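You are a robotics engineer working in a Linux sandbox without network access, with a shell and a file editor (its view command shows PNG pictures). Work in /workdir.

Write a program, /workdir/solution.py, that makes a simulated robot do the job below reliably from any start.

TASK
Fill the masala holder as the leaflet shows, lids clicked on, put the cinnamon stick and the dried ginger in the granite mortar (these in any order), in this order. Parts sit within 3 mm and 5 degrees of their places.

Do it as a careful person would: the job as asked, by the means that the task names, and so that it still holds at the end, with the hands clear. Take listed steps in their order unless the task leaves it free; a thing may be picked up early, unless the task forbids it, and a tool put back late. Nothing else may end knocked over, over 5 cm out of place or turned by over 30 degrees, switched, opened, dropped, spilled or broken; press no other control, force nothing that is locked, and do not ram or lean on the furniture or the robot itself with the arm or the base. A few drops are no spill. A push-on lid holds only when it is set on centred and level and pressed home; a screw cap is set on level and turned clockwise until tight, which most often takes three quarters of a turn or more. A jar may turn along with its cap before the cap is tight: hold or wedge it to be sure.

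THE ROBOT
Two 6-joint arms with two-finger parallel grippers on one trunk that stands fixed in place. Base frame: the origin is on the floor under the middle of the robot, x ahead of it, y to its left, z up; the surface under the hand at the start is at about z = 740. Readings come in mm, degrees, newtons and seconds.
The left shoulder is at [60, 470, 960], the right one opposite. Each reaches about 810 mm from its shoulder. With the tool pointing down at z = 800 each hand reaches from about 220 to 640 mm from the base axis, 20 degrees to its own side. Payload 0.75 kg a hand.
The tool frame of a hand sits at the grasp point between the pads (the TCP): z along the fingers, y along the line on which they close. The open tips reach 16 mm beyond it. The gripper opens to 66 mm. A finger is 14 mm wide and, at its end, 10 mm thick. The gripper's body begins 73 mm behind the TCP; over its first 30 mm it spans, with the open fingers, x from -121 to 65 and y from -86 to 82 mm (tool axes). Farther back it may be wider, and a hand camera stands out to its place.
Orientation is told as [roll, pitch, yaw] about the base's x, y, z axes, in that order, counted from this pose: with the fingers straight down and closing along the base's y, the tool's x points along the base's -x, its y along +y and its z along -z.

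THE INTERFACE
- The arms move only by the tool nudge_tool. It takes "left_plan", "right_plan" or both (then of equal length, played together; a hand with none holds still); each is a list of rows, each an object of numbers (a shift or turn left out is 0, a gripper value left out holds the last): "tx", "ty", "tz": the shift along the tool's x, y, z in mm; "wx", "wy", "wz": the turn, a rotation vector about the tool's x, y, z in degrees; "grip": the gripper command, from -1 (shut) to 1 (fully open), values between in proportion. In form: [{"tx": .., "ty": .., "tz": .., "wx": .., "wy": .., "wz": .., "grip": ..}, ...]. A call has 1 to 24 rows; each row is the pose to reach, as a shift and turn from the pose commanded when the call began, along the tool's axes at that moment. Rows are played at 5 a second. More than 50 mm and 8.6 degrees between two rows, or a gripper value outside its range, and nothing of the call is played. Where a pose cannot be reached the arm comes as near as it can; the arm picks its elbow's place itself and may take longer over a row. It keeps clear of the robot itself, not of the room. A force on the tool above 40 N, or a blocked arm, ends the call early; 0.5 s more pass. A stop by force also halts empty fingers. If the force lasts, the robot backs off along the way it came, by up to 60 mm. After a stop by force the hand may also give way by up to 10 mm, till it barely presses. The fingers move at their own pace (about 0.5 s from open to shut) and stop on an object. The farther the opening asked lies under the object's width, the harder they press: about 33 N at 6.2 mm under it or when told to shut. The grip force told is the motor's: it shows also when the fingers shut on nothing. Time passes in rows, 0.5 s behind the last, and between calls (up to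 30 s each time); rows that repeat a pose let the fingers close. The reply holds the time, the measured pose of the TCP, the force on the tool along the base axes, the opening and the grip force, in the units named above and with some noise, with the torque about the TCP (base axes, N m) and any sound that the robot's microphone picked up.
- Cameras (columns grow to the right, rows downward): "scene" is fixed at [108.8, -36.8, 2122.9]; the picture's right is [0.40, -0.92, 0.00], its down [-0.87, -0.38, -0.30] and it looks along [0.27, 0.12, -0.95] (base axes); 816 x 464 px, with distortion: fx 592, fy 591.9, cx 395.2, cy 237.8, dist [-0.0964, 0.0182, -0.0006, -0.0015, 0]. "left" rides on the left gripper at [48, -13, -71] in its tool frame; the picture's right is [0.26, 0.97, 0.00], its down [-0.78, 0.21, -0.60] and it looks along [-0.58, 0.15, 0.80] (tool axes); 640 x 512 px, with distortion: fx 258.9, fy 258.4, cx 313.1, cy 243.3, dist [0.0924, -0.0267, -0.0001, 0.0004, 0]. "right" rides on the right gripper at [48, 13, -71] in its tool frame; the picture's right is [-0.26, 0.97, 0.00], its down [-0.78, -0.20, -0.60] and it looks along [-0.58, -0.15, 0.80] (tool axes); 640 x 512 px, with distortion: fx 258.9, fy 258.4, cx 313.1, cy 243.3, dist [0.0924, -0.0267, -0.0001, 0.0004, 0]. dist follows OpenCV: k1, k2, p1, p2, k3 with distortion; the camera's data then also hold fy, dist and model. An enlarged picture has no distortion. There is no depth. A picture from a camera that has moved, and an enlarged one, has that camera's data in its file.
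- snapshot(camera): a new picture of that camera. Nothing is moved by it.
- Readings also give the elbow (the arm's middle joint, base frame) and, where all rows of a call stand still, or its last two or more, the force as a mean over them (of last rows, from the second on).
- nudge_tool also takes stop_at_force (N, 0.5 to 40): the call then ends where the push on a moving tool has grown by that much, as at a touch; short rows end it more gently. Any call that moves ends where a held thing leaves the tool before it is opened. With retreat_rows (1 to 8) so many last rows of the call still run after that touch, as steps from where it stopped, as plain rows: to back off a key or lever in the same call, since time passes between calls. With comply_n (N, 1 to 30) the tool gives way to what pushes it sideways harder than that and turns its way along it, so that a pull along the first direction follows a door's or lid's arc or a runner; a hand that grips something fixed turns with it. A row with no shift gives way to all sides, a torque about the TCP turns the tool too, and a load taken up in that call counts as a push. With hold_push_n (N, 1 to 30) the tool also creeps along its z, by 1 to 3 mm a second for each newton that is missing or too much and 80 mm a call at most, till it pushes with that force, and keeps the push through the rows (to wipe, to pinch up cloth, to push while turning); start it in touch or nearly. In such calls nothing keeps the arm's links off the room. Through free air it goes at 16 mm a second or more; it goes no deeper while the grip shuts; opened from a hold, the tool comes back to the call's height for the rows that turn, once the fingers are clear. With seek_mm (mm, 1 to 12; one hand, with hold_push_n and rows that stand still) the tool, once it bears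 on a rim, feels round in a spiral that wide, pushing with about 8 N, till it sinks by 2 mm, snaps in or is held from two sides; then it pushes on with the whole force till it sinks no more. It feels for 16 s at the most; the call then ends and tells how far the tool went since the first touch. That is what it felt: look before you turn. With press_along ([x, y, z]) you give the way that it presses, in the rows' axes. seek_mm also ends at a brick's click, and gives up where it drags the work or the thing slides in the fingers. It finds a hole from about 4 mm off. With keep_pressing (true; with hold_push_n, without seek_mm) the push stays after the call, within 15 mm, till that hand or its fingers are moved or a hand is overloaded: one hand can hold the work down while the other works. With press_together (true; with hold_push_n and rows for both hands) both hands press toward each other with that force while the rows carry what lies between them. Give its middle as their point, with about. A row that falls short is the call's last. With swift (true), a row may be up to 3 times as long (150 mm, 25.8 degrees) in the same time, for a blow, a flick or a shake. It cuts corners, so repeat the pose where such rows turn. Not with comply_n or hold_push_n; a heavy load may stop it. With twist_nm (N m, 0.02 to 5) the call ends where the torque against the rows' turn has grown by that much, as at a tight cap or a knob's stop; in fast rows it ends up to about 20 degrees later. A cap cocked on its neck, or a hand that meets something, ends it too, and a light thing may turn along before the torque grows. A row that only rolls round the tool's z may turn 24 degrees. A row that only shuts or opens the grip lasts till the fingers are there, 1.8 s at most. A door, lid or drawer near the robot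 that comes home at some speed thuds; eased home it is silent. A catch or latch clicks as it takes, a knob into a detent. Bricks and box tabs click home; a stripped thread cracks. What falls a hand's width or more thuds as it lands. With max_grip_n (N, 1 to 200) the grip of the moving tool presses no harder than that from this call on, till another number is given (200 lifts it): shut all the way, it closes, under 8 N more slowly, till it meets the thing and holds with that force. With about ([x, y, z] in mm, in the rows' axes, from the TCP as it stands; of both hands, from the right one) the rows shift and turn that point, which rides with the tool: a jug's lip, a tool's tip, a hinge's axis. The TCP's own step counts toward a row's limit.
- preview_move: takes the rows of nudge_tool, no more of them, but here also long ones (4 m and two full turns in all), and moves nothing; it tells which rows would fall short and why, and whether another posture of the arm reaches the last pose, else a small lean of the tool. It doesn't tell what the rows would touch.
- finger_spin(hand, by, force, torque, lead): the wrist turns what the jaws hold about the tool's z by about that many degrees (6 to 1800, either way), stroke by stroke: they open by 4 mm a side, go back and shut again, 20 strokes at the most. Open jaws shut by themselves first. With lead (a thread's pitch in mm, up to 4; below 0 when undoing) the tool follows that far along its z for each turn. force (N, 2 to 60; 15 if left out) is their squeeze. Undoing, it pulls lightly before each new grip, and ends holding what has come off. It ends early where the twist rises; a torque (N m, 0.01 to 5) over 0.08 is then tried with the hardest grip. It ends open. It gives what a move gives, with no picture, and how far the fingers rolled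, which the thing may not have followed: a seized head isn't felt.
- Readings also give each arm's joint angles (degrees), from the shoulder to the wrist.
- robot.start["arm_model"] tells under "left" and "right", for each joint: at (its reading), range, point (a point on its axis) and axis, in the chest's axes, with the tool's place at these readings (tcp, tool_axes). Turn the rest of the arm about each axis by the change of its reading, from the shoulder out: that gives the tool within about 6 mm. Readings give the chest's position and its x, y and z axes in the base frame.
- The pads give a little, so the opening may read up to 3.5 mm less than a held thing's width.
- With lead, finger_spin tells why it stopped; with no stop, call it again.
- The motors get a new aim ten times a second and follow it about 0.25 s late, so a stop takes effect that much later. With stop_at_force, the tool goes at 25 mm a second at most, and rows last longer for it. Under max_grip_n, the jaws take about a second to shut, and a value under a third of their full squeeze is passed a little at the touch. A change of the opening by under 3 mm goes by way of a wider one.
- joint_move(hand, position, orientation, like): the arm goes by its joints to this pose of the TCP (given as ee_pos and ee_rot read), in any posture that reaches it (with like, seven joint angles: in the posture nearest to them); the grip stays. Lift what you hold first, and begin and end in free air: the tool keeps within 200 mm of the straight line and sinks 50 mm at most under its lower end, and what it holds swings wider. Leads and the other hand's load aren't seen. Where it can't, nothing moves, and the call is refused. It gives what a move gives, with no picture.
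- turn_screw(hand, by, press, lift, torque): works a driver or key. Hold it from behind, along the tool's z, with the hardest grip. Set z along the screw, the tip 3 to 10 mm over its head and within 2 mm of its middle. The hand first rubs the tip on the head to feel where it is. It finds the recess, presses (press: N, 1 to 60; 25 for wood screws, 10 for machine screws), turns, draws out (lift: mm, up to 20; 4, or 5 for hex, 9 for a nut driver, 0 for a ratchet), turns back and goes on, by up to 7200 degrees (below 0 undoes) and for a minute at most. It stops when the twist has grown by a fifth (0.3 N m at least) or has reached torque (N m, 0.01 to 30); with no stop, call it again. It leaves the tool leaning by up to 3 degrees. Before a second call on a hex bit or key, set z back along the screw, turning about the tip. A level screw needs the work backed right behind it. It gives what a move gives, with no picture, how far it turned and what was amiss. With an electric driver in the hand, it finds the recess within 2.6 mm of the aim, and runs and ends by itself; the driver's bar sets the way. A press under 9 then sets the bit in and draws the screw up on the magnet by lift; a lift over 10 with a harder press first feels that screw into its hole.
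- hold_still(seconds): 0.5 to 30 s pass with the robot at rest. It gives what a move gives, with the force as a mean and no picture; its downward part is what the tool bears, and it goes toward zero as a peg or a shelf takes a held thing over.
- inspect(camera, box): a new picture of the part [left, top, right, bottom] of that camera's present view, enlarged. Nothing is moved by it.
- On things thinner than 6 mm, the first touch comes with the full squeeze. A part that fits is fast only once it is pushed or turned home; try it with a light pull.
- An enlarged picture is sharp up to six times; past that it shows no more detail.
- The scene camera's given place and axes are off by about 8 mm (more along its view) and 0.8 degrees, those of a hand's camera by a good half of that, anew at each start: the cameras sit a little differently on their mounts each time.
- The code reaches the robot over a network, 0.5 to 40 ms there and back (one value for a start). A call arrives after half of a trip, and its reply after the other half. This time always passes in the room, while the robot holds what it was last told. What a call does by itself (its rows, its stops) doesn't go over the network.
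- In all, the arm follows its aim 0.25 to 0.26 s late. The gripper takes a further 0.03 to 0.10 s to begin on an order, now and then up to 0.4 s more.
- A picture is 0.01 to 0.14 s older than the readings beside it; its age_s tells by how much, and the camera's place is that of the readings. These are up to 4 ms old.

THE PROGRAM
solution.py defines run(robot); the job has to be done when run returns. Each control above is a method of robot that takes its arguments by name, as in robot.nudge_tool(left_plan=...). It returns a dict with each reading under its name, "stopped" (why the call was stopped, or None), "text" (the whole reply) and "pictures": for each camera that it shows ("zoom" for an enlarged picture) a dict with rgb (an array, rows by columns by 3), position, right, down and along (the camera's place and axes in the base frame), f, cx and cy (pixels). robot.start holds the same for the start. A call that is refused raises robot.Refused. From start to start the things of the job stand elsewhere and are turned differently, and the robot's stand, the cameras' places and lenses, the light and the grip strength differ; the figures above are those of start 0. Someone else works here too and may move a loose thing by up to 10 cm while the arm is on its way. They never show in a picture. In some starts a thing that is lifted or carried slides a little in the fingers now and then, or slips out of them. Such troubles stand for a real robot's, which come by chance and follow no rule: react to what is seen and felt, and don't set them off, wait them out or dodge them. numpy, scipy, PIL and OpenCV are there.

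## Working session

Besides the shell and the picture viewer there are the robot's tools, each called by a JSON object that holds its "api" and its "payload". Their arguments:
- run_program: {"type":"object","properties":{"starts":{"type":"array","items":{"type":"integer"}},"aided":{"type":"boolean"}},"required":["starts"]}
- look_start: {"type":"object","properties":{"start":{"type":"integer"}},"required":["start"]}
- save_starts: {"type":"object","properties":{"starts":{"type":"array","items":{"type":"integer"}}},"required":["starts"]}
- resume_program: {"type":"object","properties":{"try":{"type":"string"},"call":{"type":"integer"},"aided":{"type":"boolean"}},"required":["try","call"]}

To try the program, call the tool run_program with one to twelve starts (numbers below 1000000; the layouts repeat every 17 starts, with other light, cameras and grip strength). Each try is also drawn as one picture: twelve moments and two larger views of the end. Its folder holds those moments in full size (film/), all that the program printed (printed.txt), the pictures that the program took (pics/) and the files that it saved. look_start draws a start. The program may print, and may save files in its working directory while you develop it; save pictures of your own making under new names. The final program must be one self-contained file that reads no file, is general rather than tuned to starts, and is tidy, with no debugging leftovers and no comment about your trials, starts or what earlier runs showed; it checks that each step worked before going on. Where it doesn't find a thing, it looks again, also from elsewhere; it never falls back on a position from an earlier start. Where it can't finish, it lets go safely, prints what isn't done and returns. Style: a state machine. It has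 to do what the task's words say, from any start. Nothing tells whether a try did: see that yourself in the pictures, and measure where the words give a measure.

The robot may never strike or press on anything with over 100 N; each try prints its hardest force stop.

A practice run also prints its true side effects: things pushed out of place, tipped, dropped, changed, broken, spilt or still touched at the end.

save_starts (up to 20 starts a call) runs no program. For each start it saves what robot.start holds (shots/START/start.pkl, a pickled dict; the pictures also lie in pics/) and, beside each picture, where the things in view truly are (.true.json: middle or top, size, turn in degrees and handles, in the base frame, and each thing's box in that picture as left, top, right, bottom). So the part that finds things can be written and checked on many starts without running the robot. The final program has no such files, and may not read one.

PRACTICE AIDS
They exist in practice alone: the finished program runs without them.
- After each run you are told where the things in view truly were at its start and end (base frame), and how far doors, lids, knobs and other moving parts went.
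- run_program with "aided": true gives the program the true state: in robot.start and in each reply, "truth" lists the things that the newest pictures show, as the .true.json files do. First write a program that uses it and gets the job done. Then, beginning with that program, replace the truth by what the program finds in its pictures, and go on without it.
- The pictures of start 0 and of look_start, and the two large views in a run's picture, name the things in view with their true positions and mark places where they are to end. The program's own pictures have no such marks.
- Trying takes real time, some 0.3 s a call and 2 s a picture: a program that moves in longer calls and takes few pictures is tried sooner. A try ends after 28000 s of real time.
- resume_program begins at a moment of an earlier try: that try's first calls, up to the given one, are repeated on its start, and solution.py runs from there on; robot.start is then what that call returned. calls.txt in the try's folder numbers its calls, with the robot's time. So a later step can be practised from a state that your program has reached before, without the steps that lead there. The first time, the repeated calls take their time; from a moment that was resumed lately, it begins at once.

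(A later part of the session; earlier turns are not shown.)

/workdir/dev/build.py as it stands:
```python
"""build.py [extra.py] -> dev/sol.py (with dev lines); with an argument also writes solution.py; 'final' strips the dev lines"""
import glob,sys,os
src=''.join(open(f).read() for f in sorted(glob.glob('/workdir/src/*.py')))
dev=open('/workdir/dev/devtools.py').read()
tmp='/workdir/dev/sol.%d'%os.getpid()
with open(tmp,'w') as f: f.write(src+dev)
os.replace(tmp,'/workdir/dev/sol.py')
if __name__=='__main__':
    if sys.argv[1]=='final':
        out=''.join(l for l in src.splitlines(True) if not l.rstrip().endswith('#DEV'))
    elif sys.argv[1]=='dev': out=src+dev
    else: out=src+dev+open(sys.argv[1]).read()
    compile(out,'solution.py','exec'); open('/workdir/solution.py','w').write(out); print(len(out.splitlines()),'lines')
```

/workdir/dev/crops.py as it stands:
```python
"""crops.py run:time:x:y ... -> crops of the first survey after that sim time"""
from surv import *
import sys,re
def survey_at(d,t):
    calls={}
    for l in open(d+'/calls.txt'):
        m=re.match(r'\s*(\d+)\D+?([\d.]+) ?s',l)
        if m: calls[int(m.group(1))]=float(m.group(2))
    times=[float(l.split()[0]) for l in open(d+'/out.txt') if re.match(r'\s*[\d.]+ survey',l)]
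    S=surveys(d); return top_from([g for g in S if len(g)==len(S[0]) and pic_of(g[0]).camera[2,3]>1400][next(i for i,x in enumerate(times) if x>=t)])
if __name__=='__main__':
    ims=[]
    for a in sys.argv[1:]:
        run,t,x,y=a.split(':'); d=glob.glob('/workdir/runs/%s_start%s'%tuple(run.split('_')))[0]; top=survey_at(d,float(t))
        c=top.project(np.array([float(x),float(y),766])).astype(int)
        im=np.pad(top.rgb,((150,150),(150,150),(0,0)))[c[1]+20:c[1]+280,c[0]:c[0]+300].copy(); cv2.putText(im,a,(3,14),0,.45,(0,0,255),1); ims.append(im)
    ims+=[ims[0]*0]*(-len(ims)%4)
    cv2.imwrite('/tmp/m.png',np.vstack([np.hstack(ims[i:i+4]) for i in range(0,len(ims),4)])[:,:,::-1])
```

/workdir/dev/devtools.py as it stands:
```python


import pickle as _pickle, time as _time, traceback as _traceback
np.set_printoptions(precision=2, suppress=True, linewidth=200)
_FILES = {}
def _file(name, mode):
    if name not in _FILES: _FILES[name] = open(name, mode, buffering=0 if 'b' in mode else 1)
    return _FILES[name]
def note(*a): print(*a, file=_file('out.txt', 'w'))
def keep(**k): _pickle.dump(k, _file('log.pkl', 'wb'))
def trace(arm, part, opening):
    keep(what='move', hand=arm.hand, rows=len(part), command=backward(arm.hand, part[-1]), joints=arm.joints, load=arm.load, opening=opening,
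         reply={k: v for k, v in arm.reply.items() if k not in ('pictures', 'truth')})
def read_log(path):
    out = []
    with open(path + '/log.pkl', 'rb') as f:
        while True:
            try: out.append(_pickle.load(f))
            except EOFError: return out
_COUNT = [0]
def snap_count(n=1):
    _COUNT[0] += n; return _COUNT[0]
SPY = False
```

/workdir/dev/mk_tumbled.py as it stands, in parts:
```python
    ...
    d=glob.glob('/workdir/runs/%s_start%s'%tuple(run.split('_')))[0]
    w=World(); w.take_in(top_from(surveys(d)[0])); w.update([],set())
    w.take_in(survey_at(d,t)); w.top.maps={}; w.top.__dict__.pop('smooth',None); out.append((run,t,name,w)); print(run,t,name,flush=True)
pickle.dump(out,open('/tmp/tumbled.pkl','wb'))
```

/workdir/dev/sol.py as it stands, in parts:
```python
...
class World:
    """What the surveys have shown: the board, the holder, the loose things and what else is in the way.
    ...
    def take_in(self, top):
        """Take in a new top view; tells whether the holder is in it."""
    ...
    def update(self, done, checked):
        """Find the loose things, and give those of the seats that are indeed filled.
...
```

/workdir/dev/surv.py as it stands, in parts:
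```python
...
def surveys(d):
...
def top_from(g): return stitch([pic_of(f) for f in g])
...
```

```bash
cd /workdir; cat src/60_job.py
```

```text
# ---------------------------------------------------------------- the job

MOST_SETBACKS, MOST_MOVES = 8, 90
FEELING = [np.zeros(3)] * 2 + [radius * rot_z(angle + radius)[:, 0]
                               for radius in (1.3, 2.6, 4.0) for angle in np.arange(6) * np.pi / 3]


class Setback(Exception):
    """A step did not work out; the job looks afresh and goes on from what it sees."""


class Job:
    """The state machine: each state is a method that returns the next one.

    At first:        wake - survey - calibrate - survey (- change_surveyor - survey)
    For each thing:  choose - approach - grasp - carry - aim - insert (- press) - release - check - survey
    Where need be:   search, for what the survey does not show; draw_holder, to bring far seats within reach;
                     set_down instead of insert, for a spice or at a handier spot; look_again, for a seat that
                     is not seen; adapt, to a thing that has slid in the fingers; press_from_above, for a lid
                     that has not clicked
    On a setback:    recover (- carry it back, or put_down) - survey
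    At last:         finish
    """

    def __init__(self, robot):
        self.robot = robot
        self.arms = [Arm(robot, hand) for hand in SIDES]
        self.world = World()
        self.scene = Picture.of(robot.start["pictures"]["scene"])
        self.surveyor = None
        self.done, self.checked, self.searched_for = [], set(), set()
        self.move = self.held = self.away = self.calibrated_on = None
        self.setbacks = self.moves = self.tries = 0

    def run(self):
        state = self.wake
        while state:
            note('%6.1f' % max(arm.reply['time_s'] for arm in self.arms), state.__name__)  #DEV
            keep(what='state', name=state.__name__, wall=_time.time(), cpu=_time.process_time(), time=max(arm.reply['time_s'] for arm in self.arms))  #DEV
            try:
                state = state()
            except Exception as trouble:
                note('SETBACK', repr(trouble), '' if isinstance(trouble, (Setback, Stopped)) else _traceback.format_exc())  #DEV
                print("Setback:", trouble)
                self.setbacks += 1
                state = self.recover if self.setbacks < MOST_SETBACKS + 4 else None
        for seat in SEATS:
            if seat not in self.done:
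                print("Not done:", seat.title)

    # What is known

    def planner(self):
        return Planner(self.arms, self.world, self.done)

    def sight(self, arm):
        return Sight(arm, self.world.things + self.planner().placed, self.held)

    def missing(self):
        """The names of which more things are still needed than are seen lying about."""
        names = [seat.name for seat in self.planner().left]
        return {name for name in names if names.count(name) > len(self.world.named(name))}

    def holding(self):
        return self.held is not None and self.move.arm.opening > 4 and self.move.arm.squeeze > 4

    def tool_over(self, height):
        """The tool's pose that has the held thing this high over the place where it is to end."""
        return shifted(self.move.end, UP * height) @ inverse(self.held.pose)

    def height_over(self):
        return (self.move.arm.tool @ self.held.pose)[2, 3] - self.move.end[2, 3]

    def least_height(self, gap):
        """The height over its place down to which the held thing can go with the fingers this far off the ground."""
        fingers = apply(self.tool_over(0), finger_points(self.move.arm.opening))
        return max((self.world.surface(fingers) + gap - fingers[:, 2]).max(), -2)

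    # Ways of the arms; only one at a time is away from its resting place

    def travel(self, arm, goal, **options):
        if self.away not in (None, arm):
            self.park()
        self.away = arm
        arm.run_along(route(arm, goal, self.planner().terrain(), self.held), 36 if self.held is None else 24, **options)

    def park(self):
        if self.away is not None:
            self.travel(self.away, self.away.model.tool(self.away.resting(90 * DEG)))
            self.away = None

    def top_view(self, arm):
        """The work area as the scene camera sees it or, given an arm, that arm's camera from high above."""
        if arm is None:
            self.park()
            replies = (self.robot.inspect(camera="scene", box=box) for box in zoom_boxes(self.scene))
            snap_count(len(zoom_boxes(self.scene)))  #DEV
            return stitch([Picture.of(reply["pictures"]["zoom"]) for reply in replies])
        tiles = []
        for goal in lookouts(arm):
            self.travel(arm, goal, opening=0)
            tiles += map(arm.enlargement, ABOVE_FINGERS)
        snap_count(len(tiles))  #DEV
        keep(what='lookout', hand=arm.hand, number=snap_count(0), tiles=[(t.focal, t.centre, t.camera) for t in tiles])  #DEV
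        return stitch(tiles)

    # States that find things out

    def wake(self):
        for arm in self.arms:
            arm.jump(pose((330, 380 * arm.side, 1030), aimed(0, 0)))
            arm.sweep(arm.resting(40 * DEG), opening=WIDE_OPEN)
            arm.sweep(arm.resting(90 * DEG))
        return self.survey

    def survey(self):
        """See from above where everything is, and whether all that was put in place is there."""
        if not self.world.take_in(self.top_view(self.surveyor)):
            raise Setback("the holder is not in sight")
        self.done = self.world.update(self.done, self.checked)
        if set(self.done) - self.checked:
            self.setbacks = 0
        self.checked = set(self.done)
        note('   ', snap_count(0), 'holder', self.world.holder[:2, 3], '%.1f' % (yaw_of(self.world.holder) / DEG), ' '.join('%s(%.0f,%.0f,%.0f/%.0f)' % (t.name[:3] + '!' * t.fallen, *t.pose[:3, 3], lean_of(t.pose) / DEG) for t in self.world.things))  #DEV
        self.move = None
        if self.setbacks >= MOST_SETBACKS:
            return self.finish
        if self.calibrated_on is not None:
            if np.abs(as_step(inverse(self.calibrated_on) @ self.world.holder) / spread(2, 0.7)).max() > 1:
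                for arm in self.arms:
                    arm.model.forget()
            self.calibrated_on = None
        if not all(arm.model.views for arm in self.arms):
            return self.calibrate
        too_low = unit(self.scene.camera[:3, 3] - self.world.holder[:3, 3])[2] < np.sin(52 * DEG)
        return self.change_surveyor if too_low and self.surveyor is None else self.choose

    def change_surveyor(self):
        """The scene camera stands too low to tell the things apart, so a hand's camera takes over the surveys."""
        world = World(True, self.world.holder)
        if not world.take_in(self.top_view(self.arms[0])):
            raise Setback("the holder is not in sight")
        self.done = world.update(self.done, self.checked)
        self.world, self.surveyor = world, self.arms[0]
        return self.survey

    def calibrate(self):
        """Learn each arm's errors from pictures of the holder."""
        self.moves += 1
        if self.moves > MOST_MOVES:
            return self.finish
        holder = self.calibrated_on = self.world.holder
        for arm in self.arms:
            model, worst = arm.model, 0
            for goal in itertools.islice(viewpoints(arm, self.planner().terrain()), 0 if model.views else 12):
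                self.travel(arm, goal, opening=WIDE_OPEN)
                sight = self.sight(arm)
                if model.fingertips is None:
                    model.fingertips = sight.fingertips()
                fit = sight.holder(holder, *((spread(15, 3), 21, 2) if model.views else (spread(25, 5), 50, 6)))
                fit = sight.holder(fit.pose, spread(15, 3))
                if fit.support > 0.5 and fit.count > 100:
                    model.views.append((arm.joints, holder @ inverse(fit.pose) @ sight.picture.camera))
                    worst = model.solve()
                if len(model.views) == 7 or worst > 7:
                    break
            note('   ', arm.hand, len(model.views), 'worst %.1f' % worst, 'offsets', model.numbers[:6] / DEG, 'base', model.numbers[12:18] / spread(1, 1), 'mount', model.numbers[18:] / spread(1, 1))  #DEV
            if len(model.views) < 4 or worst > 7:
                model.forget()
                raise Setback(f"the {arm.hand} hand's pictures of the holder do not agree")
        return self.survey

    def search(self):
        """Look with the hands' cameras for what the survey does not show."""
        self.searched_for |= self.missing()
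        for arm in self.arms:
            if self.missing() and arm is not self.surveyor:
                self.world.add_from(self.top_view(arm), self.done)
                note('   ', arm.hand, ' '.join('%s(%.0f,%.0f,%.0f/%.0f)' % (t.name[:3] + '!' * t.fallen, *t.pose[:3, 3], lean_of(t.pose) / DEG) for t in self.world.things if t.seen_by_hand))  #DEV
        return self.choose

    def choose(self):
        planner = self.planner()
        self.moves, self.tries = self.moves + 1, 0
        if not planner.due or self.moves > MOST_MOVES:
            return self.finish
        if self.missing() - self.searched_for:
            return self.search
        for self.world.slack in (0, 3, 6):
            pull = None if self.missing() or self.world.slack else planner.pull()
            self.move = planner.room_for(pull) or pull if pull else planner.next_move()
            if self.move:
                break
        else:
            self.searched_for = set()
            self.world.not_there += [thing for seat in planner.due[:1] for thing in self.world.named(seat.name)]
            raise Setback(f"no way is seen to get the {planner.due[0].title}")
        if self.move is pull:
            return self.draw_holder
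        note('   ', self.move.thing.name, self.move.arm.hand, 'to', self.move.seat and self.move.seat.title, 'tilt %.0f effort %.1f' % (np.arcsin(-self.move.grasp[2, 0]) / DEG, self.move.effort), 'SLACK' * self.world.slack)  #DEV
        return self.approach

    # States that handle things

    def draw_holder(self):
        """Draw the holder a little nearer with the shut fingers."""
        pull = self.move
        arm = pull.arm
        self.travel(arm, shifted(pull.start, 70 * UP), opening=0)
        holder = self.holder_seen(self.sight(arm), 12)
        if holder is None:
            raise Setback("the holder is not where it was")
        start = holder @ inverse(self.world.holder) @ pull.start
        arm.glide(shifted(start, 20 * UP))
        arm.glide(start, 6, free=False)
        if arm.tool[2, 3] > start[2, 3] + 6:
            raise Setback("the fingers missed the hollow")
        way = (pull.end - pull.start)[:3, 3]
        arm.glide(shifted(start, way + 3 * unit(way) - 3 * UP), 6, free=False)
        note('    pulled', arm.tool[:3, 3] - start[:3, 3], way, pull.holder[:2, 3], yaw_of(pull.holder) / DEG)  #DEV
        arm.glide(shifted(arm.tool, -8 * unit(way)), 6, free=False)
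        arm.glide(shifted(arm.tool, 60 * UP), free=False)
        self.world.holder = pull.holder
        return self.survey

    def holder_seen(self, sight, reach):
        """Where the hand's camera sees the holder, within this reach of where the survey saw it; or None."""
        fit = sight.holder(self.world.holder, spread((reach / 2, reach / 2, 2), (0.25, 0.25, reach / 6)), reach, 2)
        note('    holder', as_step(inverse(self.world.holder) @ fit.pose) / spread(1, 1), 'support %.2f %d' % (fit.support, fit.count))  #DEV
        return fit.pose if fit.support > 0.6 and fit.count > 8 + reach else None

    def follow_seat(self, sight, reach):
        """Take the place where the held thing is to end from a picture of the holder or, for a lid, of its tin."""
        move, holder = self.move, self.holder_seen(sight, reach)
        found = holder is not None
        if found:
            move.end, move.holder = holder @ inverse(move.holder) @ move.end, holder
        if move.seat.name == "lid":
            tins = [thing for thing in sight.things if thing.kind_name == "tin"]
            tin, below = min(tins, key=lambda each: apart(each.pose, move.end)), move.end @ flat(0, 0, -41.5)
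            sigma = spread((1.5, 1.5, 1) if found else (3, 3, 1), (0.3, 0.3, 0.01))
            fit = sight.thing(tin, below, sigma, 0 if found else 4.5)
            note('    tin', fit.pose[:3, 3] - below[:3, 3], 'support %.2f %d' % (fit.support, fit.count))  #DEV
            if fit.support > (0.3 if found else 0.5):
                move.end, found = shifted(move.end, (fit.pose - below)[:3, 3] * [1, 1, 0]), True
        return found

    def locate(self, reach):
        """Take the pose of the thing that is to be picked up from a picture of the hand's camera, if it is in it."""
        move = self.move
        thing, kind = move.thing, move.thing.kind
        on_holder = within(self.world.holder, HOLDER_SIZE, move.start[:3, 3], -15)
        lean = 6 if on_holder or kind.round and len(self.world.leanings(move.start)) > 1 else 0.3
        if on_holder and kind.round and lean_of(move.start) > 6 * DEG and not thing.measured:
            lean = 16
        sigma = spread((5, 5, 5 if on_holder else 2 if kind.round else 1), (lean, lean, 0.01 if kind.round else 4))
        fit = self.sight(move.arm).thing(thing, move.start, sigma, reach)
        note('    found', fit.pose[:3, 3] - move.start[:3, 3], 'lean %.1f (%.1f) yaw %.1f support %.2f %.2f %d' % (lean_of(fit.pose) / DEG, lean_of(move.start) / DEG, wrap(yaw_of(fit.pose) - yaw_of(move.start)) / DEG, fit.support, fit.weakest, fit.count))  #DEV
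        found = fit.support > max(0.85 * kind.least_support, 0.4) and fit.weakest > 0.2
        if found:
            thing.pose = move.start = fit.pose
        return found

    def approach(self):
        """Go over the thing and find it there; if it is not found, look once more from farther back."""
        move = self.move
        arm, thing, planned = move.arm, move.thing, move.start
        goal = move.start @ move.grasp
        hover = shifted(goal, UP * max(BOARD_TOP + 88 - goal[2, 3], 45))
        self.travel(arm, hover, opening=GRIPS[thing.kind_name].opening)
        if not self.locate(9):
            arm.glide(drawn_back(arm, hover, 35, 25))
            if not self.locate(18):
                self.world.things.remove(thing)
                self.world.not_there.append(thing)
                raise Setback(f"the {thing.title} is not where it was")
            self.travel(arm, shifted(move.start @ move.grasp, UP * (hover - goal)[2, 3]))
        out_of_reach = joint_room(arm.model.rough_joints(move.start @ move.grasp)) < -0.3 * DEG
        rethink = apart(planned, move.start) > 9 or move.effort > 25 and not thing.measured
        thing.measured = True
        return self.choose if out_of_reach or rethink else self.grasp

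    def grasp(self):
        move = self.move
        arm, thing, grip = move.arm, move.thing, GRIPS[move.thing.kind_name]
        goal, pad = move.start @ move.grasp, 8 * UP
        arm.glide(shifted(goal, UP * (thing.kind.size[2] - grip.tips + 8)))
        if not self.locate(0) and not self.locate(4.5):
            raise Setback(f"the {thing.title} is no longer in sight")
        goal = move.start @ move.grasp
        arm.trim(pad, apply(goal, pad), 2.5, 2)
        arm.glide(goal, 10, free=False)
        arm.trim(pad, apply(goal, pad), 1.5, 3)
        if arm.tool[2, 3] > goal[2, 3] + 2.5:
            arm.sink(arm.tool[2, 3] - goal[2, 3])
        note('    at', (inverse(goal) @ arm.tool)[:3, 3], 'dz %.1f' % (arm.tool[2, 3] - goal[2, 3]), 'q2 %.1f q5 %.1f' % tuple(arm.joints[[1, 4]] / DEG))  #DEV
        if arm.tool[2, 3] > goal[2, 3] + 6:
            raise Setback(f"the fingers do not get down beside the {thing.title}")
        where = inverse(arm.tool) @ thing.pose
        where[1, 3] -= apply(where, move.grip_point)[1]
        arm.relax()
        arm.grip(0)
        note('    width', arm.opening, arm.reply[arm.hand + '_finger_force'])  #DEV
        if not -7 < arm.opening - grip.width < 5:
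            raise Setback(f"the {thing.title} is not between the fingers")
        self.held, arm.load = replace(thing, pose=where), thing.kind.mass
        self.world.things.remove(thing)
        return self.carry

    def carry(self):
        move = self.move
        self.travel(move.arm, self.tool_over(28 + (move.seat.depth if move.seat else 0)))
        return self.aim

    def aim(self):
        """See how the thing sits in the fingers, and where exactly it has to go."""
        move = self.move
        arm, seat = move.arm, move.seat
        if not self.holding():
            raise Setback(f"the {self.held.title} has slipped out")
        planned = self.tool_over(0)
        sight = self.sight(arm)
        fit = sight.in_hand(move.grip_point)
        note('    in hand', as_step(inverse(self.held.pose) @ fit.pose) / spread(1, 1), 'support %.2f %d' % (fit.support, fit.count), 'width', arm.opening)  #DEV
        if fit.support > 0.4:
            self.held.pose = fit.pose
        elif fit.visible > 50 and seat and seat.depth:
            raise Setback(f"the {self.held.title} is not seen in the fingers")
        if np.abs(as_step(inverse(planned) @ self.tool_over(0)) / spread(8, 7)).max() > 1 and self.tries < 3:
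            return self.adapt
        if seat is None:
            return self.set_down
        if not self.follow_seat(sight, 6):
            return self.look_again
        return self.insert if seat.depth else self.set_down

    def look_again(self):
        """Look for the seat more widely and from farther back."""
        move = self.move
        arm, over = move.arm, move.arm.tool
        if not arm.pinned:
            self.travel(arm, drawn_back(arm, over, 25, 45))
        if not self.follow_seat(self.sight(arm), 18):
            raise Setback("the holder is not where it was")
        self.travel(arm, self.tool_over(28 + move.seat.depth))
        return self.insert if move.seat.depth else self.set_down

    def adapt(self):
        """The thing has shifted in the fingers: find a way to set it down as it is held now, if need be elsewhere."""
        move, held, planner = self.move, self.held, self.planner()
        self.tries += 1
        if move.arm.pinned:
            return self.put_down
        spins = SPINS if held.kind.round else UNTURNED
        way = move.seat and planner.landing(move.arm, held, [move.holder @ move.seat.pose], move.seat.spins)
        if not way:
            spots = [move.end] * (move.seat is None) + planner.free_spots(held)
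            move.seat, way = None, planner.landing(move.arm, held, spots, spins + TIPPED * held.kind.round)
        if way:
            move.end = way.where
        else:
            where = move.start @ move.grasp @ held.pose
            lowest = apply(where, held.kind.corners())[:, 2].min()
            move.end = shifted(where, UP * (self.world.surface(where[:3, 3]) - lowest))
        note('    adapt', move.seat and move.seat.title, way and way.effort, move.end[:3, 3])  #DEV
        return self.carry

    def set_down(self):
        arm, least, before = self.move.arm, max(self.least_height(-1), -1), np.inf
        arm.glide(self.tool_over(least), 8, free=False)
        while self.move.seat is None and least + 3 < self.height_over() < before - 0.7:
            before = self.height_over()
            arm.sink(min(before - least, 6))
        note('    down', (self.move.arm.tool @ self.held.pose - self.move.end)[:3, 3], self.move.arm.reply[self.move.arm.hand + '_wrist_force'])  #DEV
        return self.release

    def insert(self):
        """Lower the thing into its seat; where it meets the rim, feel about for the way in."""
        move = self.move
        arm, depth, least = move.arm, move.seat.depth, self.least_height(2)
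        foot, target, home = self.held.pose[:3, 3], move.end[:3, 3], max(depth / 2 + 1, least + 4)
        def miss(): return (apply(arm.tool, foot) - target).round(1), round(lean_of(arm.tool @ self.held.pose) / DEG, 1), arm.reply[arm.hand + '_wrist_force'], arm.sounds  #DEV
        arm.sounds.clear()
        arm.glide(self.tool_over(depth + 8), 6)
        if self.height_over() > depth + 4:
            arm.trim(foot, target, 1.5, 1)
            arm.sink(self.height_over() - depth - 3)
        arm.trim(foot, target)
        note('    trimmed', *miss())  #DEV
        arm.sink(self.height_over() - max(depth - 7, least))
        note('    entered', *miss())  #DEV
        heights = []
        for offset in FEELING:
            heights.append(self.height_over())
            if heights[-1] < np.median(heights) - 0.9:
                arm.sink(5)
                heights.clear()
                note('    caught', *miss())  #DEV
            if self.height_over() < max(depth - 3.5, least + 3.5):
                if self.height_over() > least + 2:
                    arm.glide(self.tool_over(least), 6, free=False)
                note('    down', *miss())  #DEV
                if self.height_over() < home or not arm.pinned:
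                    break
            arm.trim(foot, target + offset, 0.4, 2)
            note('    feel', offset[:2], *miss())  #DEV
        if self.height_over() < home:
            return self.press if move.seat.name == "lid" else self.release
        self.tries += 1
        if self.tries > 2 or arm.pinned:
            raise Setback(f"the {self.held.title} does not go in")
        arm.relax()
        arm.glide(self.tool_over(depth + 28), 8, free=False)
        return self.aim

    def press(self):
        """Press the held lid down till it clicks, but not so hard that the fingers slide off it."""
        arm = self.move.arm
        for _ in range(7):
            if arm.clicked or self.height_over() < -4.5:
                break
            arm.push(3)
            note('    press', (arm.tool @ self.held.pose - self.move.end)[:3, 3], arm.reply[arm.hand + '_wrist_force'], arm.sounds)  #DEV
        return self.release

    def release(self):
        move = self.move
        arm = move.arm
        move.thing = Thing(self.held.name, arm.tool @ self.held.pose, self.held.fallen)
        self.world.things.append(move.thing)
        self.held, arm.load, self.tries = None, 0.0, 0
        arm.relax()
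        arm.grip(arm.opening + 10)
        arm.glide(shifted(arm.tool, 45 * UP), free=False)
        arm.resync()
        return self.check if move.seat else self.survey

    def check(self):
        """See from close by whether the thing sits in its place."""
        move = self.move
        arm, thing, seat = move.arm, move.thing, move.seat
        if seat.depth:
            sight = self.sight(arm)
            holder = sight.holder(move.holder, spread((3, 3, 2), (0.25, 0.25, 1)), 6, 2)
            fit = sight.thing(thing, move.end, spread(4, (4, 4, 0.01 if thing.kind.round else 4)), 3)
            off = inverse(holder.pose @ seat.pose) @ fit.pose
            note('    check', off[:3, 3], 'lean %.1f yaw %.1f' % (lean_of(off) / DEG, yaw_of(off) / DEG), 'support %.2f %d holder %.2f %d' % (fit.support, fit.count, holder.support, holder.count), arm.sounds)  #DEV
            seen = fit.support > thing.kind.least_support and holder.support > 0.5
            amiss = seen and (np.linalg.norm(off[:2, 3]) > 4.5 or off[2, 3] > 5.5 or lean_of(off) > 7 * DEG)
            thing.pose = self.world.holder @ seat.pose @ off if seen else thing.pose
            if seat.name == "lid" and not arm.clicked:
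                return self.choose if amiss or self.tries else self.press_from_above
            if amiss and seat.name != "lid":
                return self.choose
            if seen:
                self.checked.add(seat)
                self.setbacks = 0
        self.world.things.remove(thing)
        self.done.append(seat)
        return self.survey

    def press_from_above(self):
        """Press a lid that lies on its tin home with the shut fingertips."""
        move = self.move
        arm = move.arm
        self.tries += 1
        rotation = arm.tool[:3, :3]
        tip = np.array([4.0 * np.sign(-rotation[2, 0]), 0, 16])
        goal = pose(apply(move.end, 15 * UP) - rotation @ tip, rotation)
        arm.glide(shifted(goal, 12 * UP), 8, opening=0)
        arm.trim(tip, move.end[:3, 3], 1.5)
        arm.glide(shifted(goal, -UP), 5, free=False)
        for _ in range(8):
            if not arm.clicked:
                arm.push(4)
                note('    push', (arm.tool - goal)[:3, 3], arm.reply[arm.hand + '_wrist_force'], arm.sounds)  #DEV
        arm.relax()
        arm.glide(shifted(goal, 30 * UP), free=False)
        arm.grip(WIDE_OPEN)
        return self.check

    # States that end a step or the job

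    def recover(self):
        """Take a thing that is still held back to where it came from, or else put it down; with an empty hand, rise.

        A spice that has slipped out may have fallen into the mortar; the survey will tell.
        """
        arm, move = self.away, self.move
        if arm is None:
            return self.survey
        arm.relax()
        holding = self.holding()
        if holding and (arm.pinned or move.end is move.start or self.setbacks > MOST_SETBACKS):
            return self.put_down
        if isinstance(move, Move):
            if self.held and not holding and move.seat and not move.seat.depth:
                self.done.append(move.seat)
            arm.mishaps.append((move.start if self.held is None else move.end) @ move.grasp)
            move.end, move.seat, self.tries = move.start, None, 0
        if not holding:
            self.held, arm.load = None, 0.0
            arm.grip(min(arm.opening + 12, WIDE_OPEN))
        arm.glide(shifted(arm.tool, UP * np.clip(850 - arm.tool[2, 3], 15, 30 if holding else 70)), free=False)
        arm.resync()
        return self.carry if holding else self.survey

    def put_down(self):
        """Lower the held thing, level, on to whatever is under it."""
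        arm = self.move.arm
        where = arm.tool @ self.held.pose
        height = min(self.world.surface(apply(where, self.held.kind.footprint())).max() - 1, where[2, 3])
        with contextlib.suppress(Stopped):
            arm.glide(levelled(where, height) @ inverse(self.held.pose), 5, free=False)
        self.move.seat = None
        return self.release

    def finish(self):
        self.park()


def run(robot):
    Job(robot).run()
```

```bash
cd /workdir; python dev/build.py dev; python - <<'E'
s=open('/workdir/dev/mk_tumbled.py').read()
s=s.replace("""    w=World(); w.take_in(top_from(surveys(d)[0])); w.update([],set())
    w.take_in(survey_at(d,t)); w.top""","""    try: top=survey_at(d,t)
    except Exception as e: print('skip',run,t,name); continue
    w=World(); w.take_in(top_from(surveys(d)[0])); w.update([],set())
    w.take_in(top); w.top""")
open('/workdir/dev/mk_tumbled.py','w').write(s)
E
time ./py dev/mk_tumbled.py; ls -la /tmp/tumbled.pkl
```

```text
2471 lines
029_1005 220 tea
029_1016 157 tea
030_1004 479 tea
030_1016 425 clove
030_1003 422 clove
030_1011 173 tea
030_1018 227 cardamom
030_1013 267 tea
030_1013 645 cardamom
030_1013 1300 tea
030_1011 432 pepper
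skip 025_205 13.1 tea
skip 025_205 127.3 tea
skip 026_205 13.2 tea
skip 027_205 13.2 tea
skip 027_205 126.5 tea
027_56 13.0 pepper
028_22 367.3 pepper
028_22 583.0 clove
028_24 361.4 tea
028_24 412.3 tea
028_37 312.4 tea
030_1003 492.8 clove
030_1003 544.6 clove
030_1003 604.4 clove
030_1013 1009.8 cardamom
030_1016 735.3 clove
-rw-r--r-- 1 agent agent 181234401 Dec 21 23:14 /tmp/tumbled.pkl
real	5m52.771s
user	5m32.290s
sys	0m11.494s
```

```bash
cd /workdir; cat src/50_plan.py
```

```text
# ---------------------------------------------------------------- planning grasps and ways

WIDE_OPEN = 66.0
HOLDER_GYRATION = 130.0
BOARD_TO_WALL = 710.0
CARRYING_REACH = 540.0


def box_points(low, high, spacing=18):
    axes = [np.linspace(a, b, int(np.ceil((b - a) / spacing)) + 1) for a, b in zip(low, high)]
    points = np.array(list(itertools.product(*axes)))
    return points[((points == low) | (points == high)).any(1)]


HAND_BODY = np.vstack([box_points((-32, -86, -110), (36, 82, -70), 23),
                       box_points((30, -26, -103), (65, 26, -84)),
                       box_points((-121, -30, -140), (-40, 30, -82), 30),
                       box_points((-45, -45, -230), (45, 45, -110), 45)])


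def finger_points(opening):
    choices = (0, 8, 16, 24, 34, 44, 56, 70), (-1, 0, 1), (0, 1), (-1, 1)
    return np.array([(x * (6.5 + 0.3 * back), side * (opening / 2 + y * max(9, 4 + 0.45 * back)), 16 - back)
                     for back, x, y, side in itertools.product(*choices)])


class Terrain:
    """What is in the hand's way, as upright columns: each has a place, half sizes, a ring, a radius and a top."""

    def __init__(self, world, things):
        self.world = world
        columns = [(world.holder, (170, 105), 0, 0, HOLDER_TOP - 7), (flat(0, 0, 0), (172, 700), 0, 0, 850)]
        columns += [(post, (0, 0), 0, 5, BOARD_TOP + 12) for post in world.posts]
        for thing in things:
            length, width, height = thing.kind.size
            ring = 40 if thing.name == "mortar" else 0
            top = apply(thing.pose, thing.kind.corners())[:, 2].max()
            columns.append((thing.pose @ pose(UP * height / 2), ((length - width) / 2, 0), ring,
                            width / 2 - ring + height / 2 * np.sin(lean_of(thing.pose)) * thing.kind.round, top))
        places, *rest = zip(*columns)
        self.centres = np.array([where[:2, 3] for where in places])
        self.cos, self.sin = np.array([rot_z(yaw_of(where))[:2, 0] for where in places]).T
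        self.halves, self.rings, self.radii, self.tops = map(np.array, rest)

    def clearance(self, points, but_holder=False):
        """How far the nearest of these points is from the nearest obstacle, beside it or above it."""
        gap = min((points[:, 2] - self.world.clutter[cells_of(points)]).min(), 60)
        low = points[points[:, 2] < self.tops.max() + gap]
        if len(low):
            x, y = (low[:, None, :2] - self.centres).transpose(2, 0, 1)
            along = np.maximum(np.abs(x * self.cos + y * self.sin) - self.halves[:, 0], 0)
            across = np.maximum(np.abs(y * self.cos - x * self.sin) - self.halves[:, 1], 0)
            beside = np.abs(np.hypot(along, across) - self.rings) - self.radii
            gap = min(gap, np.maximum(beside, low[:, 2:] - self.tops)[:, int(but_holder):].min())
        return gap

    def hand_clearance(self, tool, fingers):
        body = apply(tool, HAND_BODY)
        body[:, 2] -= 5
        return min(self.clearance(np.vstack([body, apply(tool, fingers)])), body[:, 2].min() - BOARD_TOP)

    def working_room(self, tool, fingers):
        """The hand's clearance, also from the wall on the left, with whatever slack is allowed."""
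        to_wall = self.world.board[1, 3] + BOARD_TO_WALL - apply(tool, HAND_BODY)[:, 1].max()
        return min(self.hand_clearance(tool, fingers), to_wall) + self.world.slack


@dataclass
class Grip:
    """How a kind is held: the point between the pads, the height of the fingertips, the width there and the opening.

    A thing that is hard to reach may be held higher up, by the fingertips alone; spare tells by how much.
    One that lies about as long as it is wide may also be held endwise.
    """
    point: tuple
    tips: float
    width: float
    opening: float
    spare: float = 0.0
    round: bool = False
    endwise: bool = False

    def poses(self):
        """The tool's poses in the thing's frame, each with how much less sure it is than the plain one."""
        holds = [(tilt, 0, 0) for tilt in TILTS if tilt <= 48 and (tilt >= 0 or not self.round)]
        holds += [(tilt, self.spare, short) for tilt in TILTS for short in (0, 4, 8, 12)
                  if self.spare and 30 + 2.5 * short <= tilt <= 56 + self.spare]
        (x, y, z), poses = self.point, []
        azimuths = [0] if self.round else [0, np.pi]
        for (tilt, rise, short), side, azimuth in itertools.product(holds, sorted({y, -y}), azimuths):
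            rotation = aimed(azimuth, tilt * DEG)
            depth = 16 - (z - self.tips - rise / 2 - 6 * abs(np.sin(tilt * DEG))) / np.cos(tilt * DEG)
            position = (x - short * np.cos(azimuth), side, z + rise * (0.5 + short / 25)) - depth * rotation[:, 2]
            poses.append((pose(position, rotation), (tilt / 25) ** 2 + 3 * (rise > 0) + short ** 2 / 5))
        for tilt, azimuth in itertools.product((0, 16, 30, 42, 50) * self.endwise, (-90, 90)):
            rotation = aimed(azimuth * DEG, tilt * DEG)
            poses.append((pose(z * UP - 22 * rotation[:, 2], rotation), (tilt / 25) ** 2 + 6))
        return poses


TILTS = (-30, -20, -10, 0, 8, 16, 24, 30, 35, 39, 42, 45, 48, *range(50, 73, 2))
GRIPS = {
    "tin": Grip((0, 0, 35), 18, 44, 64, 16, True),
    "fallen": Grip((8, 0, 22), 12, 48, 66, endwise=True),
    "lid": Grip((0, 0, 8), 0.5, 52, 66, 4, True),
    "mortar": Grip((0, 39.7, 45), 35, 12, 26, 0, True),
    "pestle": Grip((-3, 0, 14.5), 10.5, 28, 42),
    "scoop": Grip((-22, 0, 14), 10, 26, 42),
    "cinnamon": Grip((0, 0, 7.5), 1.5, 14.5, 32, 3),
    "ginger": Grip((0, 0, 8), 1.5, 17, 34, 3),
}
UNTURNED = [np.eye(4)]
SPINS = [flat(0, 0, 0, angle) for angle in np.arange(0, 360, 10) * DEG]
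TIPPED = [spin @ pose(5 * UP, rot_y(12 * DEG)) for spin in SPINS]
HOVER = 70.0


def strain(arm, tool, mass=0.0, lifting=False):
    """How awkward a tool pose, and the hover above it, are for the arm with this mass; infinite if out of reach."""
    joints = arm.model.rough_joints(tool)
    room = np.minimum(joint_room(joints), joint_room(arm.model.rough_joints(shifted(tool, HOVER * UP))))
    effort = (10 / (np.abs(room) / DEG + 3)) ** 2 + (joints[..., 3] / 1.2) ** 2 + (joints[..., 5] / 2) ** 2
    for mishap in arm.mishaps:
        near = np.linalg.norm(tool[..., :3, 3] - mishap[:3, 3], axis=-1) < 40
        effort += 4 * (near & ((tool[..., :3, :3] * mishap[:3, :3]).sum((-1, -2)) > 1 + 2 * np.cos(12 * DEG)))
    if lifting:
        effort += np.where(overloaded(joints, mass), np.inf, 15 * overloaded(joints, 1.25 * mass))
    return np.where(room > 0, effort + 7 * overloaded(joints, mass), np.inf)


def bearing_of(arm, point):
    x, y, _ = point - shoulder(arm.hand)
    return np.arctan2(y, x)


def drawn_back(arm, tool, up, back):
    """A tool pose raised and drawn toward the arm's shoulder."""
    return shifted(tool, rot_z(bearing_of(arm, tool[:3, 3])) @ (-back, 0, up))


@dataclass
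class Way:
    """One way for an arm to hold a thing at a place; where is the thing's pose, turned to suit it if it may be."""
    effort: float
    arm: Arm
    grasp: np.ndarray
    doubt: float
    where: np.ndarray


def ways(arms, grasps, where, spins, terrain, opening, mass=0.0, lifting=False):
    """For each arm and each of the grasps, the easiest way to hold a thing at this pose."""
    fingers, found = finger_points(opening), []
    for arm in arms:
        bearing = bearing_of(arm, where[:3, 3])
        x, y, _ = aimed(bearing, 55 * DEG)[:, 2] @ where[:3, :3]
        turned = where @ flat(0, 0, 0, np.arctan2(y, x) * (len(spins) > 1)) @ np.array(spins)
        tipping = np.array([15 * lean_of(spin) for spin in spins])
        for grasp, doubt in grasps:
            best = Way(np.inf, arm, grasp, doubt, where)
            tools = turned @ grasp
            camera_behind = tools[:, :3, 0] @ rot_z(bearing)[:, 0] < (-0.3 if doubt > 2.5 and len(spins) > 1 else 0.8)
            efforts = np.where(camera_behind, strain(arm, tools, mass, lifting) + tipping, np.inf)
            for index in efforts.argsort():
                if efforts[index] >= best.effort:
                    break
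                clearance = terrain.working_room(tools[index], fingers) if terrain else np.inf
                effort = efforts[index] + (8 / (clearance + 1)) ** 2 if clearance > 2 else np.inf
                if effort < best.effort:
                    best.effort, best.where = effort, turned[index]
            found.append(best)
    return found


def least(options):
    return min((way.effort + way.doubt for way in options), default=np.inf)


@dataclass(eq=False)
class Seat:
    """Where a thing is to end, in the holder's frame, and how far it slides in to get there."""
    title: str
    name: str
    pose: np.ndarray
    depth: float

    @property
    def kind_name(self):
        return "tin" if self.name in SPICES else self.name

    @property
    def spins(self):
        return SPINS if KINDS[self.kind_name].round or not self.depth else UNTURNED

    def thing(self, holder):
        return Thing(self.name, holder @ self.pose)


STAGES = [
    [Seat(f"{spice} tin in its well", spice, flat(*WELLS[spice], -12), 12) for spice in SPICES],
    [Seat(f"lid on the {spice} tin", "lid", flat(*WELLS[spice], 29.5), 10.5) for spice in SPICES],
    [Seat("mortar in its recess", "mortar", flat(*MORTAR_RECESS, -12), 12)],
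    [Seat("pestle in its slot", "pestle", flat(*PESTLE_SLOT, -12), 9)],
    [Seat("scoop in its slot", "scoop", flat(*SCOOP_SLOT, -12), 11)],
    [Seat(f"{name} in the mortar", name, flat(*MORTAR_RECESS, 20), 0) for name in ("cinnamon", "ginger")],
]
SEATS = list(itertools.chain(*STAGES))

# Places on the holder's top at which one arm can leave the mortar for the other.
MORTAR_STOPOVERS = [flat(x, -30, 0) for x in (-10, 20, 50)]


@dataclass
class Move:
    """One pick and one setting down; with no seat, the thing is only set down at a handier spot."""
    effort: float
    arm: Arm
    thing: Thing
    grasp: np.ndarray
    start: np.ndarray
    end: np.ndarray
    seat: Seat
    holder: np.ndarray

    @property
    def grip_point(self):
        """The point of the thing that is to lie midway between the pads."""
        return apply(self.grasp, apply(inverse(self.grasp), GRIPS[self.thing.kind_name].point) * (1, 0, 1))


@dataclass
class Pull:
    """The shut fingers dip into a hollow of the holder at one pose and draw it along to the other."""
    arm: Arm
    start: np.ndarray
    end: np.ndarray
    holder: np.ndarray


def easiest(moves):
    return min((move for move in moves if move and move.effort < np.inf), key=lambda move: move.effort, default=None)


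class Planner:
    """Chooses the next move from what is known of the world."""

    def __init__(self, arms, world, done):
        self.arms, self.world = arms, world
        self.placed = [seat.thing(world.holder) for seat in done if seat.depth]
        self.left = [seat for seat in SEATS if seat not in done]
        self.due = next((due for due in ([seat for seat in stage if seat not in done] for stage in STAGES) if due), [])

    def terrain(self, *without, more=()):
        things = (*self.world.things, *self.placed, *more)
        return Terrain(self.world, [thing for thing in things if thing not in without])

    def filled_by_then(self, thing):
        """What else may have been put into the holder when this thing's turn comes."""
        last = max(index for index, stage in enumerate(STAGES) if thing.name in [seat.name for seat in stage])
        seats = itertools.chain(*STAGES[:last + 1])
        return [seat.thing(self.world.holder) for seat in seats if seat.depth and seat in self.left]

    def picks(self, thing, terrain, where=None, spins=SPINS, lifting=True):
        grip = GRIPS[thing.kind_name]
        return ways(self.arms, grip.poses, thing.pose if where is None else where, spins if grip.round else UNTURNED,
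                    terrain, grip.opening, thing.kind.mass, lifting)

    def settings(self, seat, terrain):
        grip = GRIPS[seat.kind_name]
        return ways(self.arms, grip.poses, self.world.holder @ seat.pose, seat.spins, terrain, grip.width + 6,
                    KINDS[seat.kind_name].mass)

    def rightings(self, thing):
        """The ways to stand a fallen tin up on a free spot."""
        grasps = [(RIGHTED @ grasp, 0) for grasp, _ in GRIPS["fallen"].poses]
        options = [ways(self.arms, grasps, spot, SPINS[::2] + TIPPED[::2], self.terrain(thing), GRIPS["fallen"].opening)
                   for spot in self.free_spots(replace(thing, fallen=False))[::2]]
        best = [min(each, key=lambda way: way.effort) for each in zip(*options)]
        return [replace(way, where=way.where @ RIGHTED) for way in best]

    def landing(self, arm, held, places, spins):
        """The easiest way to set a thing down at one of these places as it is held; or None."""
        options = [way for where in places
                   for way in ways([arm], [(inverse(held.pose), 0)], where, spins, self.terrain(), arm.opening + 6)]
        return min((way for way in options if way.effort < np.inf), key=lambda way: way.effort, default=None)

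    def joined(self, thing, picks, settings, seat):
        return easiest(Move(pick.effort + put.effort + pick.doubt, pick.arm, thing, pick.grasp, pick.where, put.where,
                            seat, self.world.holder) for pick, put in zip(picks, settings))

    def free_spots(self, thing, unwanted=lambda where: False):
        """Poses on the board, between the arms, at which the thing would stand in full view and clear of all else."""
        terrain, spots = self.terrain(thing), []
        half_x, half_y = np.array(BOARD_SIZE) / 2 - thing.kind.size[0] / 2 - 8
        for x, y in itertools.product(np.linspace(-half_x, half_x, 38), np.linspace(-half_y, half_y, 15)):
            where = self.world.board @ flat(x, y, 0)
            gap = terrain.clearance(where[None, :3, 3]) - thing.kind.size[0] / 2
            in_view = self.world.room_in_view[cells_of(where[:3, 3])] > thing.kind.size[0] / 2 + 25
            if gap > 10 and in_view and not unwanted(where):
                spots.append((abs(where[1, 3]) / 20 + where[0, 3] / 20 - min(gap, 25), where))
        chosen = []
        for _, where in sorted(spots, key=lambda each: each[0]):
            if len(chosen) < 12 and all(apart(where, other) > 50 for other in chosen):
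                chosen.append(where)
        yaws = [0] if thing.kind.round else np.arange(0, 360, 30) * DEG
        return [where @ flat(0, 0, 0, yaw) for where in chosen for yaw in yaws]

    def aside(self, thing, seat=None, unwanted=lambda where: False, more_spots=()):
        """The move to a free spot from which the thing will be easiest to take to its seat; the effort is of both."""
        picks = self.picks(thing, self.terrain(thing))
        if least(picks) == np.inf:
            return None
        steep = min(picks, key=lambda way: way.effort + way.doubt).grasp[2, 0] < -0.65 and thing.kind.round
        seat = seat or next(seat for seat in self.left + SEATS if seat.name == thing.name)
        settings = self.rightings(thing) if thing.fallen else self.settings(seat, self.terrain(*self.world.things))
        terrain, moves = self.terrain(thing, more=self.filled_by_then(thing)), []
        for spot in (*self.free_spots(thing, unwanted), *more_spots):
            there = puts = self.picks(thing, terrain, spot)
            if steep or thing.name == "mortar":
                puts = self.picks(thing, terrain, spot, SPINS + TIPPED * bool(steep), lifting=False)
            first = self.joined(thing, picks, puts, None)
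            second = self.joined(thing, there, settings, seat)
            if first:
                first.effort += 3 + (second.effort if second else 100)
                moves.append(first)
        return easiest(moves)

    def delivery(self, things, seat):
        """The move of one of these things to the seat, or toward it where that is much easier."""
        fallen = things[0].fallen
        settings = self.rightings(things[0]) if fallen else self.settings(seat, self.terrain(*things))
        picks = {thing: self.picks(thing, self.terrain(thing)) for thing in things}
        direct = easiest(self.joined(thing, picks[thing], settings, None if fallen else seat) for thing in things)
        if least(settings) == np.inf or direct and direct.effort < 7:
            return direct
        stopovers = [self.world.holder @ where for where in MORTAR_STOPOVERS if seat.name == "mortar"]
        detour = self.aside(min(things, key=lambda each: least(picks[each])), seat, more_spots=stopovers)
        return easiest([direct, detour if detour and detour.effort < 100 else None])

    def unblocking(self, thing):
        """The move that takes away a neighbour which hampers the grasp of this thing."""
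        hampered = least(self.picks(thing, self.terrain(thing)))
        near = [other for other in self.world.things if other is not thing and apart(other.pose, thing.pose) < 170]
        near.sort(key=lambda other: apart(other.pose, thing.pose))
        for count, other in enumerate(near * int(hampered > 10), 1):
            if least(self.picks(thing, self.terrain(thing, *near[:count]))) < hampered - 8:
                move = self.aside(other, unwanted=lambda where: apart(where, thing.pose) < 150)
                if move:
                    return move
        return None

    def urgent(self, thing):
        """Whether a thing lies on the holder, or so close behind it that the filled holder would be in the way."""
        if not within(self.world.holder, HOLDER_SIZE, thing.pose[:3, 3], -130):
            return False
        now, then = (least(self.picks(thing, self.terrain(*self.world.things, more=more)))
                     for more in ((), self.filled_by_then(thing)))
        return within(self.world.holder, HOLDER_SIZE, thing.pose[:3, 3]) or then > now + 4

    def room_for(self, pull):
        """A move that takes a thing out of the holder's way, or None."""
        def crowds(where):
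            return within(pull.holder, HOLDER_SIZE, where[:3, 3], -55)

        things = [thing for thing in self.world.things if crowds(thing.pose) and thing.name != "pestle"]
        return next(filter(None, (self.aside(thing, unwanted=crowds) for thing in things)), None)

    def next_move(self):
        """Urgent things go first; then the seats that are hardest to reach, since the nearer ones would screen them."""
        seats = sorted(self.due, key=lambda seat: -least(self.settings(seat, None)))
        for thing in filter(self.urgent, self.world.things):
            seat = next((seat for seat in seats if seat.name == thing.name), None)
            move = self.unblocking(thing) or seat and self.delivery([thing], seat) or self.aside(thing)
            if move:
                return move
        hampered = []
        for seat in seats:
            things = self.world.named(seat.name)
            move = things and self.delivery(things, seat)
            if move and least(self.picks(move.thing, self.terrain(move.thing))) < 10:
                return move
            hampered.append((things, move or None))
        for things, _ in hampered:
            for move in filter(None, map(self.unblocking, things)):
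                return move
        return easiest(move for _, move in hampered)

    def awkwardness(self, holder):
        """How far beyond comfort the seats that are left would lie with the holder at this pose."""
        world, total = copy.copy(self.world), 0.0
        world.holder = holder
        for seat in (seat for seat in self.left if seat.depth):
            where, grip, efforts = holder @ seat.pose, GRIPS[seat.kind_name], []
            before = [other.thing(holder) for other in SEATS[:SEATS.index(seat)] if other.name != "lid"]
            terrain = None if grip.round else Terrain(world, before)
            for arm in self.arms:
                spin = flat(0, 0, 0, (bearing_of(arm, where[:3, 3]) - yaw_of(where)) * grip.round)
                efforts.append(least(ways([arm], grip.poses, where, [spin], terrain, grip.width + 6)))
            total += np.clip(min(efforts) - 8, 0, 30) + min(*efforts, 8) / 8
        return total

    def pull(self):
        """A pull that brings the seats within easy reach and leaves the holder near its first place; or None."""
        world, terrain = self.world, Terrain(self.world, [])
        best, chosen = self.awkwardness(world.holder) - 5, None
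        edge = rectangle(np.zeros(3), *HOLDER_SIZE, spacing=12).points - 18 * UP

        def strayed(holder):
            turned = abs(yaw_of(inverse(world.first_holder) @ holder))
            return max(apart(holder, world.first_holder) / 44, turned / (20 * DEG))

        hollows = [(seat.pose[:3, 3] * [1, 1, 0], 35.5 if seat.name == "mortar" else 23.5)
                   for seat in self.left if seat.kind_name in ("tin", "mortar") and best > 4]
        for (centre, radius), angle in itertools.product(hollows, np.arange(0, 360, 12) * DEG):
            way, holder, length = rot_z(angle)[:, 0], world.holder, 0
            while length < 57 and way @ holder[:3, :3] @ centre > 0:
                ahead = dragged(holder, centre, way * 3)
                too_far = strayed(ahead) > max(strayed(holder), 1)
                if too_far or terrain.clearance(apply(ahead, edge), but_holder=True) < 15:
                    break
                holder, length = ahead, length + 3
            if length > 8 and (score := self.awkwardness(holder)) < best:
                if dip := self.dip(apply(world.holder, centre), way, radius, length):
                    best, chosen = score, Pull(*dip, holder)
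        return chosen

    def dip(self, centre, way, radius, length):
        """The easiest arm and its two poses for a pull by this length with the fingers in the hollow at this centre."""
        options, terrain = [(np.inf, None)], self.terrain()
        for arm, tilt in itertools.product(self.arms, (0, 10, 20)):
            rotation = aimed(bearing_of(arm, centre), tilt * DEG)
            start = pose(centre - 11 * UP - 16 * rotation[:, 2], rotation)
            end = shifted(start, way * (length + radius - np.abs(way @ rotation[:, :2]) @ (6.8, 7)))
            if all(terrain.hand_clearance(shifted(tool, 11 * UP), finger_points(0)) > 3 for tool in (start, end)):
                options.append((strain(arm, start) + strain(arm, end) + tilt / 10, (arm, start, end)))
        return min(options, key=lambda each: each[0])[1]


def dragged(holder, point, shift):
    """Where the holder slides to when a point of it is drawn a little way."""
    lever = holder[:3, :3] @ point
    swing = np.cross(lever, shift)[2] / (HOLDER_GYRATION ** 2 + lever @ lever)
    return pose(holder[:3, 3] + shift - swing * np.cross(UP, lever), rot_z(swing) @ holder[:3, :3])


def kept_near(arm, poses, board):
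    """The same way, drawn toward the shoulder between its ends, so that what slips out stays within reach."""
    reaches = np.array([np.linalg.norm((where[:3, 3] - shoulder(arm.hand))[:2]) for where in poses])
    bearings = np.array([bearing_of(arm, where[:3, 3]) for where in poses])
    off_the_edge = (board[0, 3] - 60 - shoulder(arm.hand)[0]) / np.maximum(np.cos(bearings), 0.1)
    ends = [reaches[end] - 1800 * np.abs(bearings - bearings[end]) for end in (0, -1)]
    backs = np.maximum(reaches - np.max([*ends, np.maximum(off_the_edge, CARRYING_REACH)], 0), 0)

    plain = arm.model.rough_joints(np.array(poses))
    for part in (1, 0.5):
        way = np.array([drawn_back(arm, where, 0, part * back) for where, back in zip(poses, backs)])
        # Where the wrist would come near straight, the hand dips a little.
        dips = np.maximum(min(plain[:, 4].min(), 18 * DEG) - arm.model.rough_joints(way)[:, 4], 0)
        for where, bearing, dip in zip(way, bearings, dips):
            where[:3, :3] = turn(rot_z(bearing)[:, 1] * dip) @ where[:3, :3]
        if joint_room(arm.model.rough_joints(way)).min() > min(joint_room(plain).min(), 4 * DEG) - DEG:
            return way
    return poses


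def route(arm, goal, terrain, held=None):
    """Legs of tool poses that lead up, across and down to a goal, no higher than need be.

    held is the thing in the hand, with its pose in the tool's frame; it is kept as level as it is at both ends.
    """
    start = arm.tool
    first, last = arm.model.joints(start), arm.model.joints(goal)
    swings = np.abs(last - first)
    count = 3 + int(swings[:3].max() / (1.5 * DEG) + swings.max() / (8 * DEG))
    may_tumble = held is not None and held.name != "mortar"
    parts = np.linspace(0, 1, 3 * count if may_tumble else count)
    across = [arm.model.tool(first + part * (last - first)) for part in parts]
    for part, where in zip(parts, across):
        where[2, 3] = start[2, 3] + part * (goal[2, 3] - start[2, 3])
        if held is not None:
            upward = unit(start[2, :3] + part * (goal[2, :3] - start[2, :3]))
            where[:3, :3] = turn(np.cross(where[:3, :3] @ upward, UP)) @ where[:3, :3]
    points, margin, slope = finger_points(WIDE_OPEN), 22, 0
    if held is not None:
        bulk = [apply(held.pose, held.kind.corners() * (part, part, 1)) for part in (0, 0.5, 1)]
        points, margin = np.vstack([finger_points(arm.opening), *bulk]), 28
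    if may_tumble:
        across, slope = kept_near(arm, across, terrain.world.board), 0.7

    def shortfall(where):
        low = apply(where, points)
        return margin - min(terrain.hand_clearance(where, points), (low[:, 2] - terrain.world.surface(low)).min())

    def needed_height(where):
        rise = 0.0
        while (more := shortfall(shifted(where, UP * rise))) >= 0 and where[2, 3] + rise < 1100:
            rise += np.clip(more, 4, 12)
        return where[2, 3] + rise if rise else 0

    needed = np.array([needed_height(where) for where in across])
    heights = [(needed - slope * np.array([apart(where, other) for other in across])).max() for where in across]
    across = [shifted(where, UP * max(height - where[2, 3], 0)) for where, height in zip(across, heights)]
    legs = [[between(start, across[0], part) for part in np.linspace(0, 1, 6)], across,
            [between(across[-1], goal, part) for part in np.linspace(0, 1, 6)]]
    return [leg for leg in legs if np.abs(as_step(inverse(leg[0]) @ leg[-1]) / spread(1, 0.5)).max() > 1]
```

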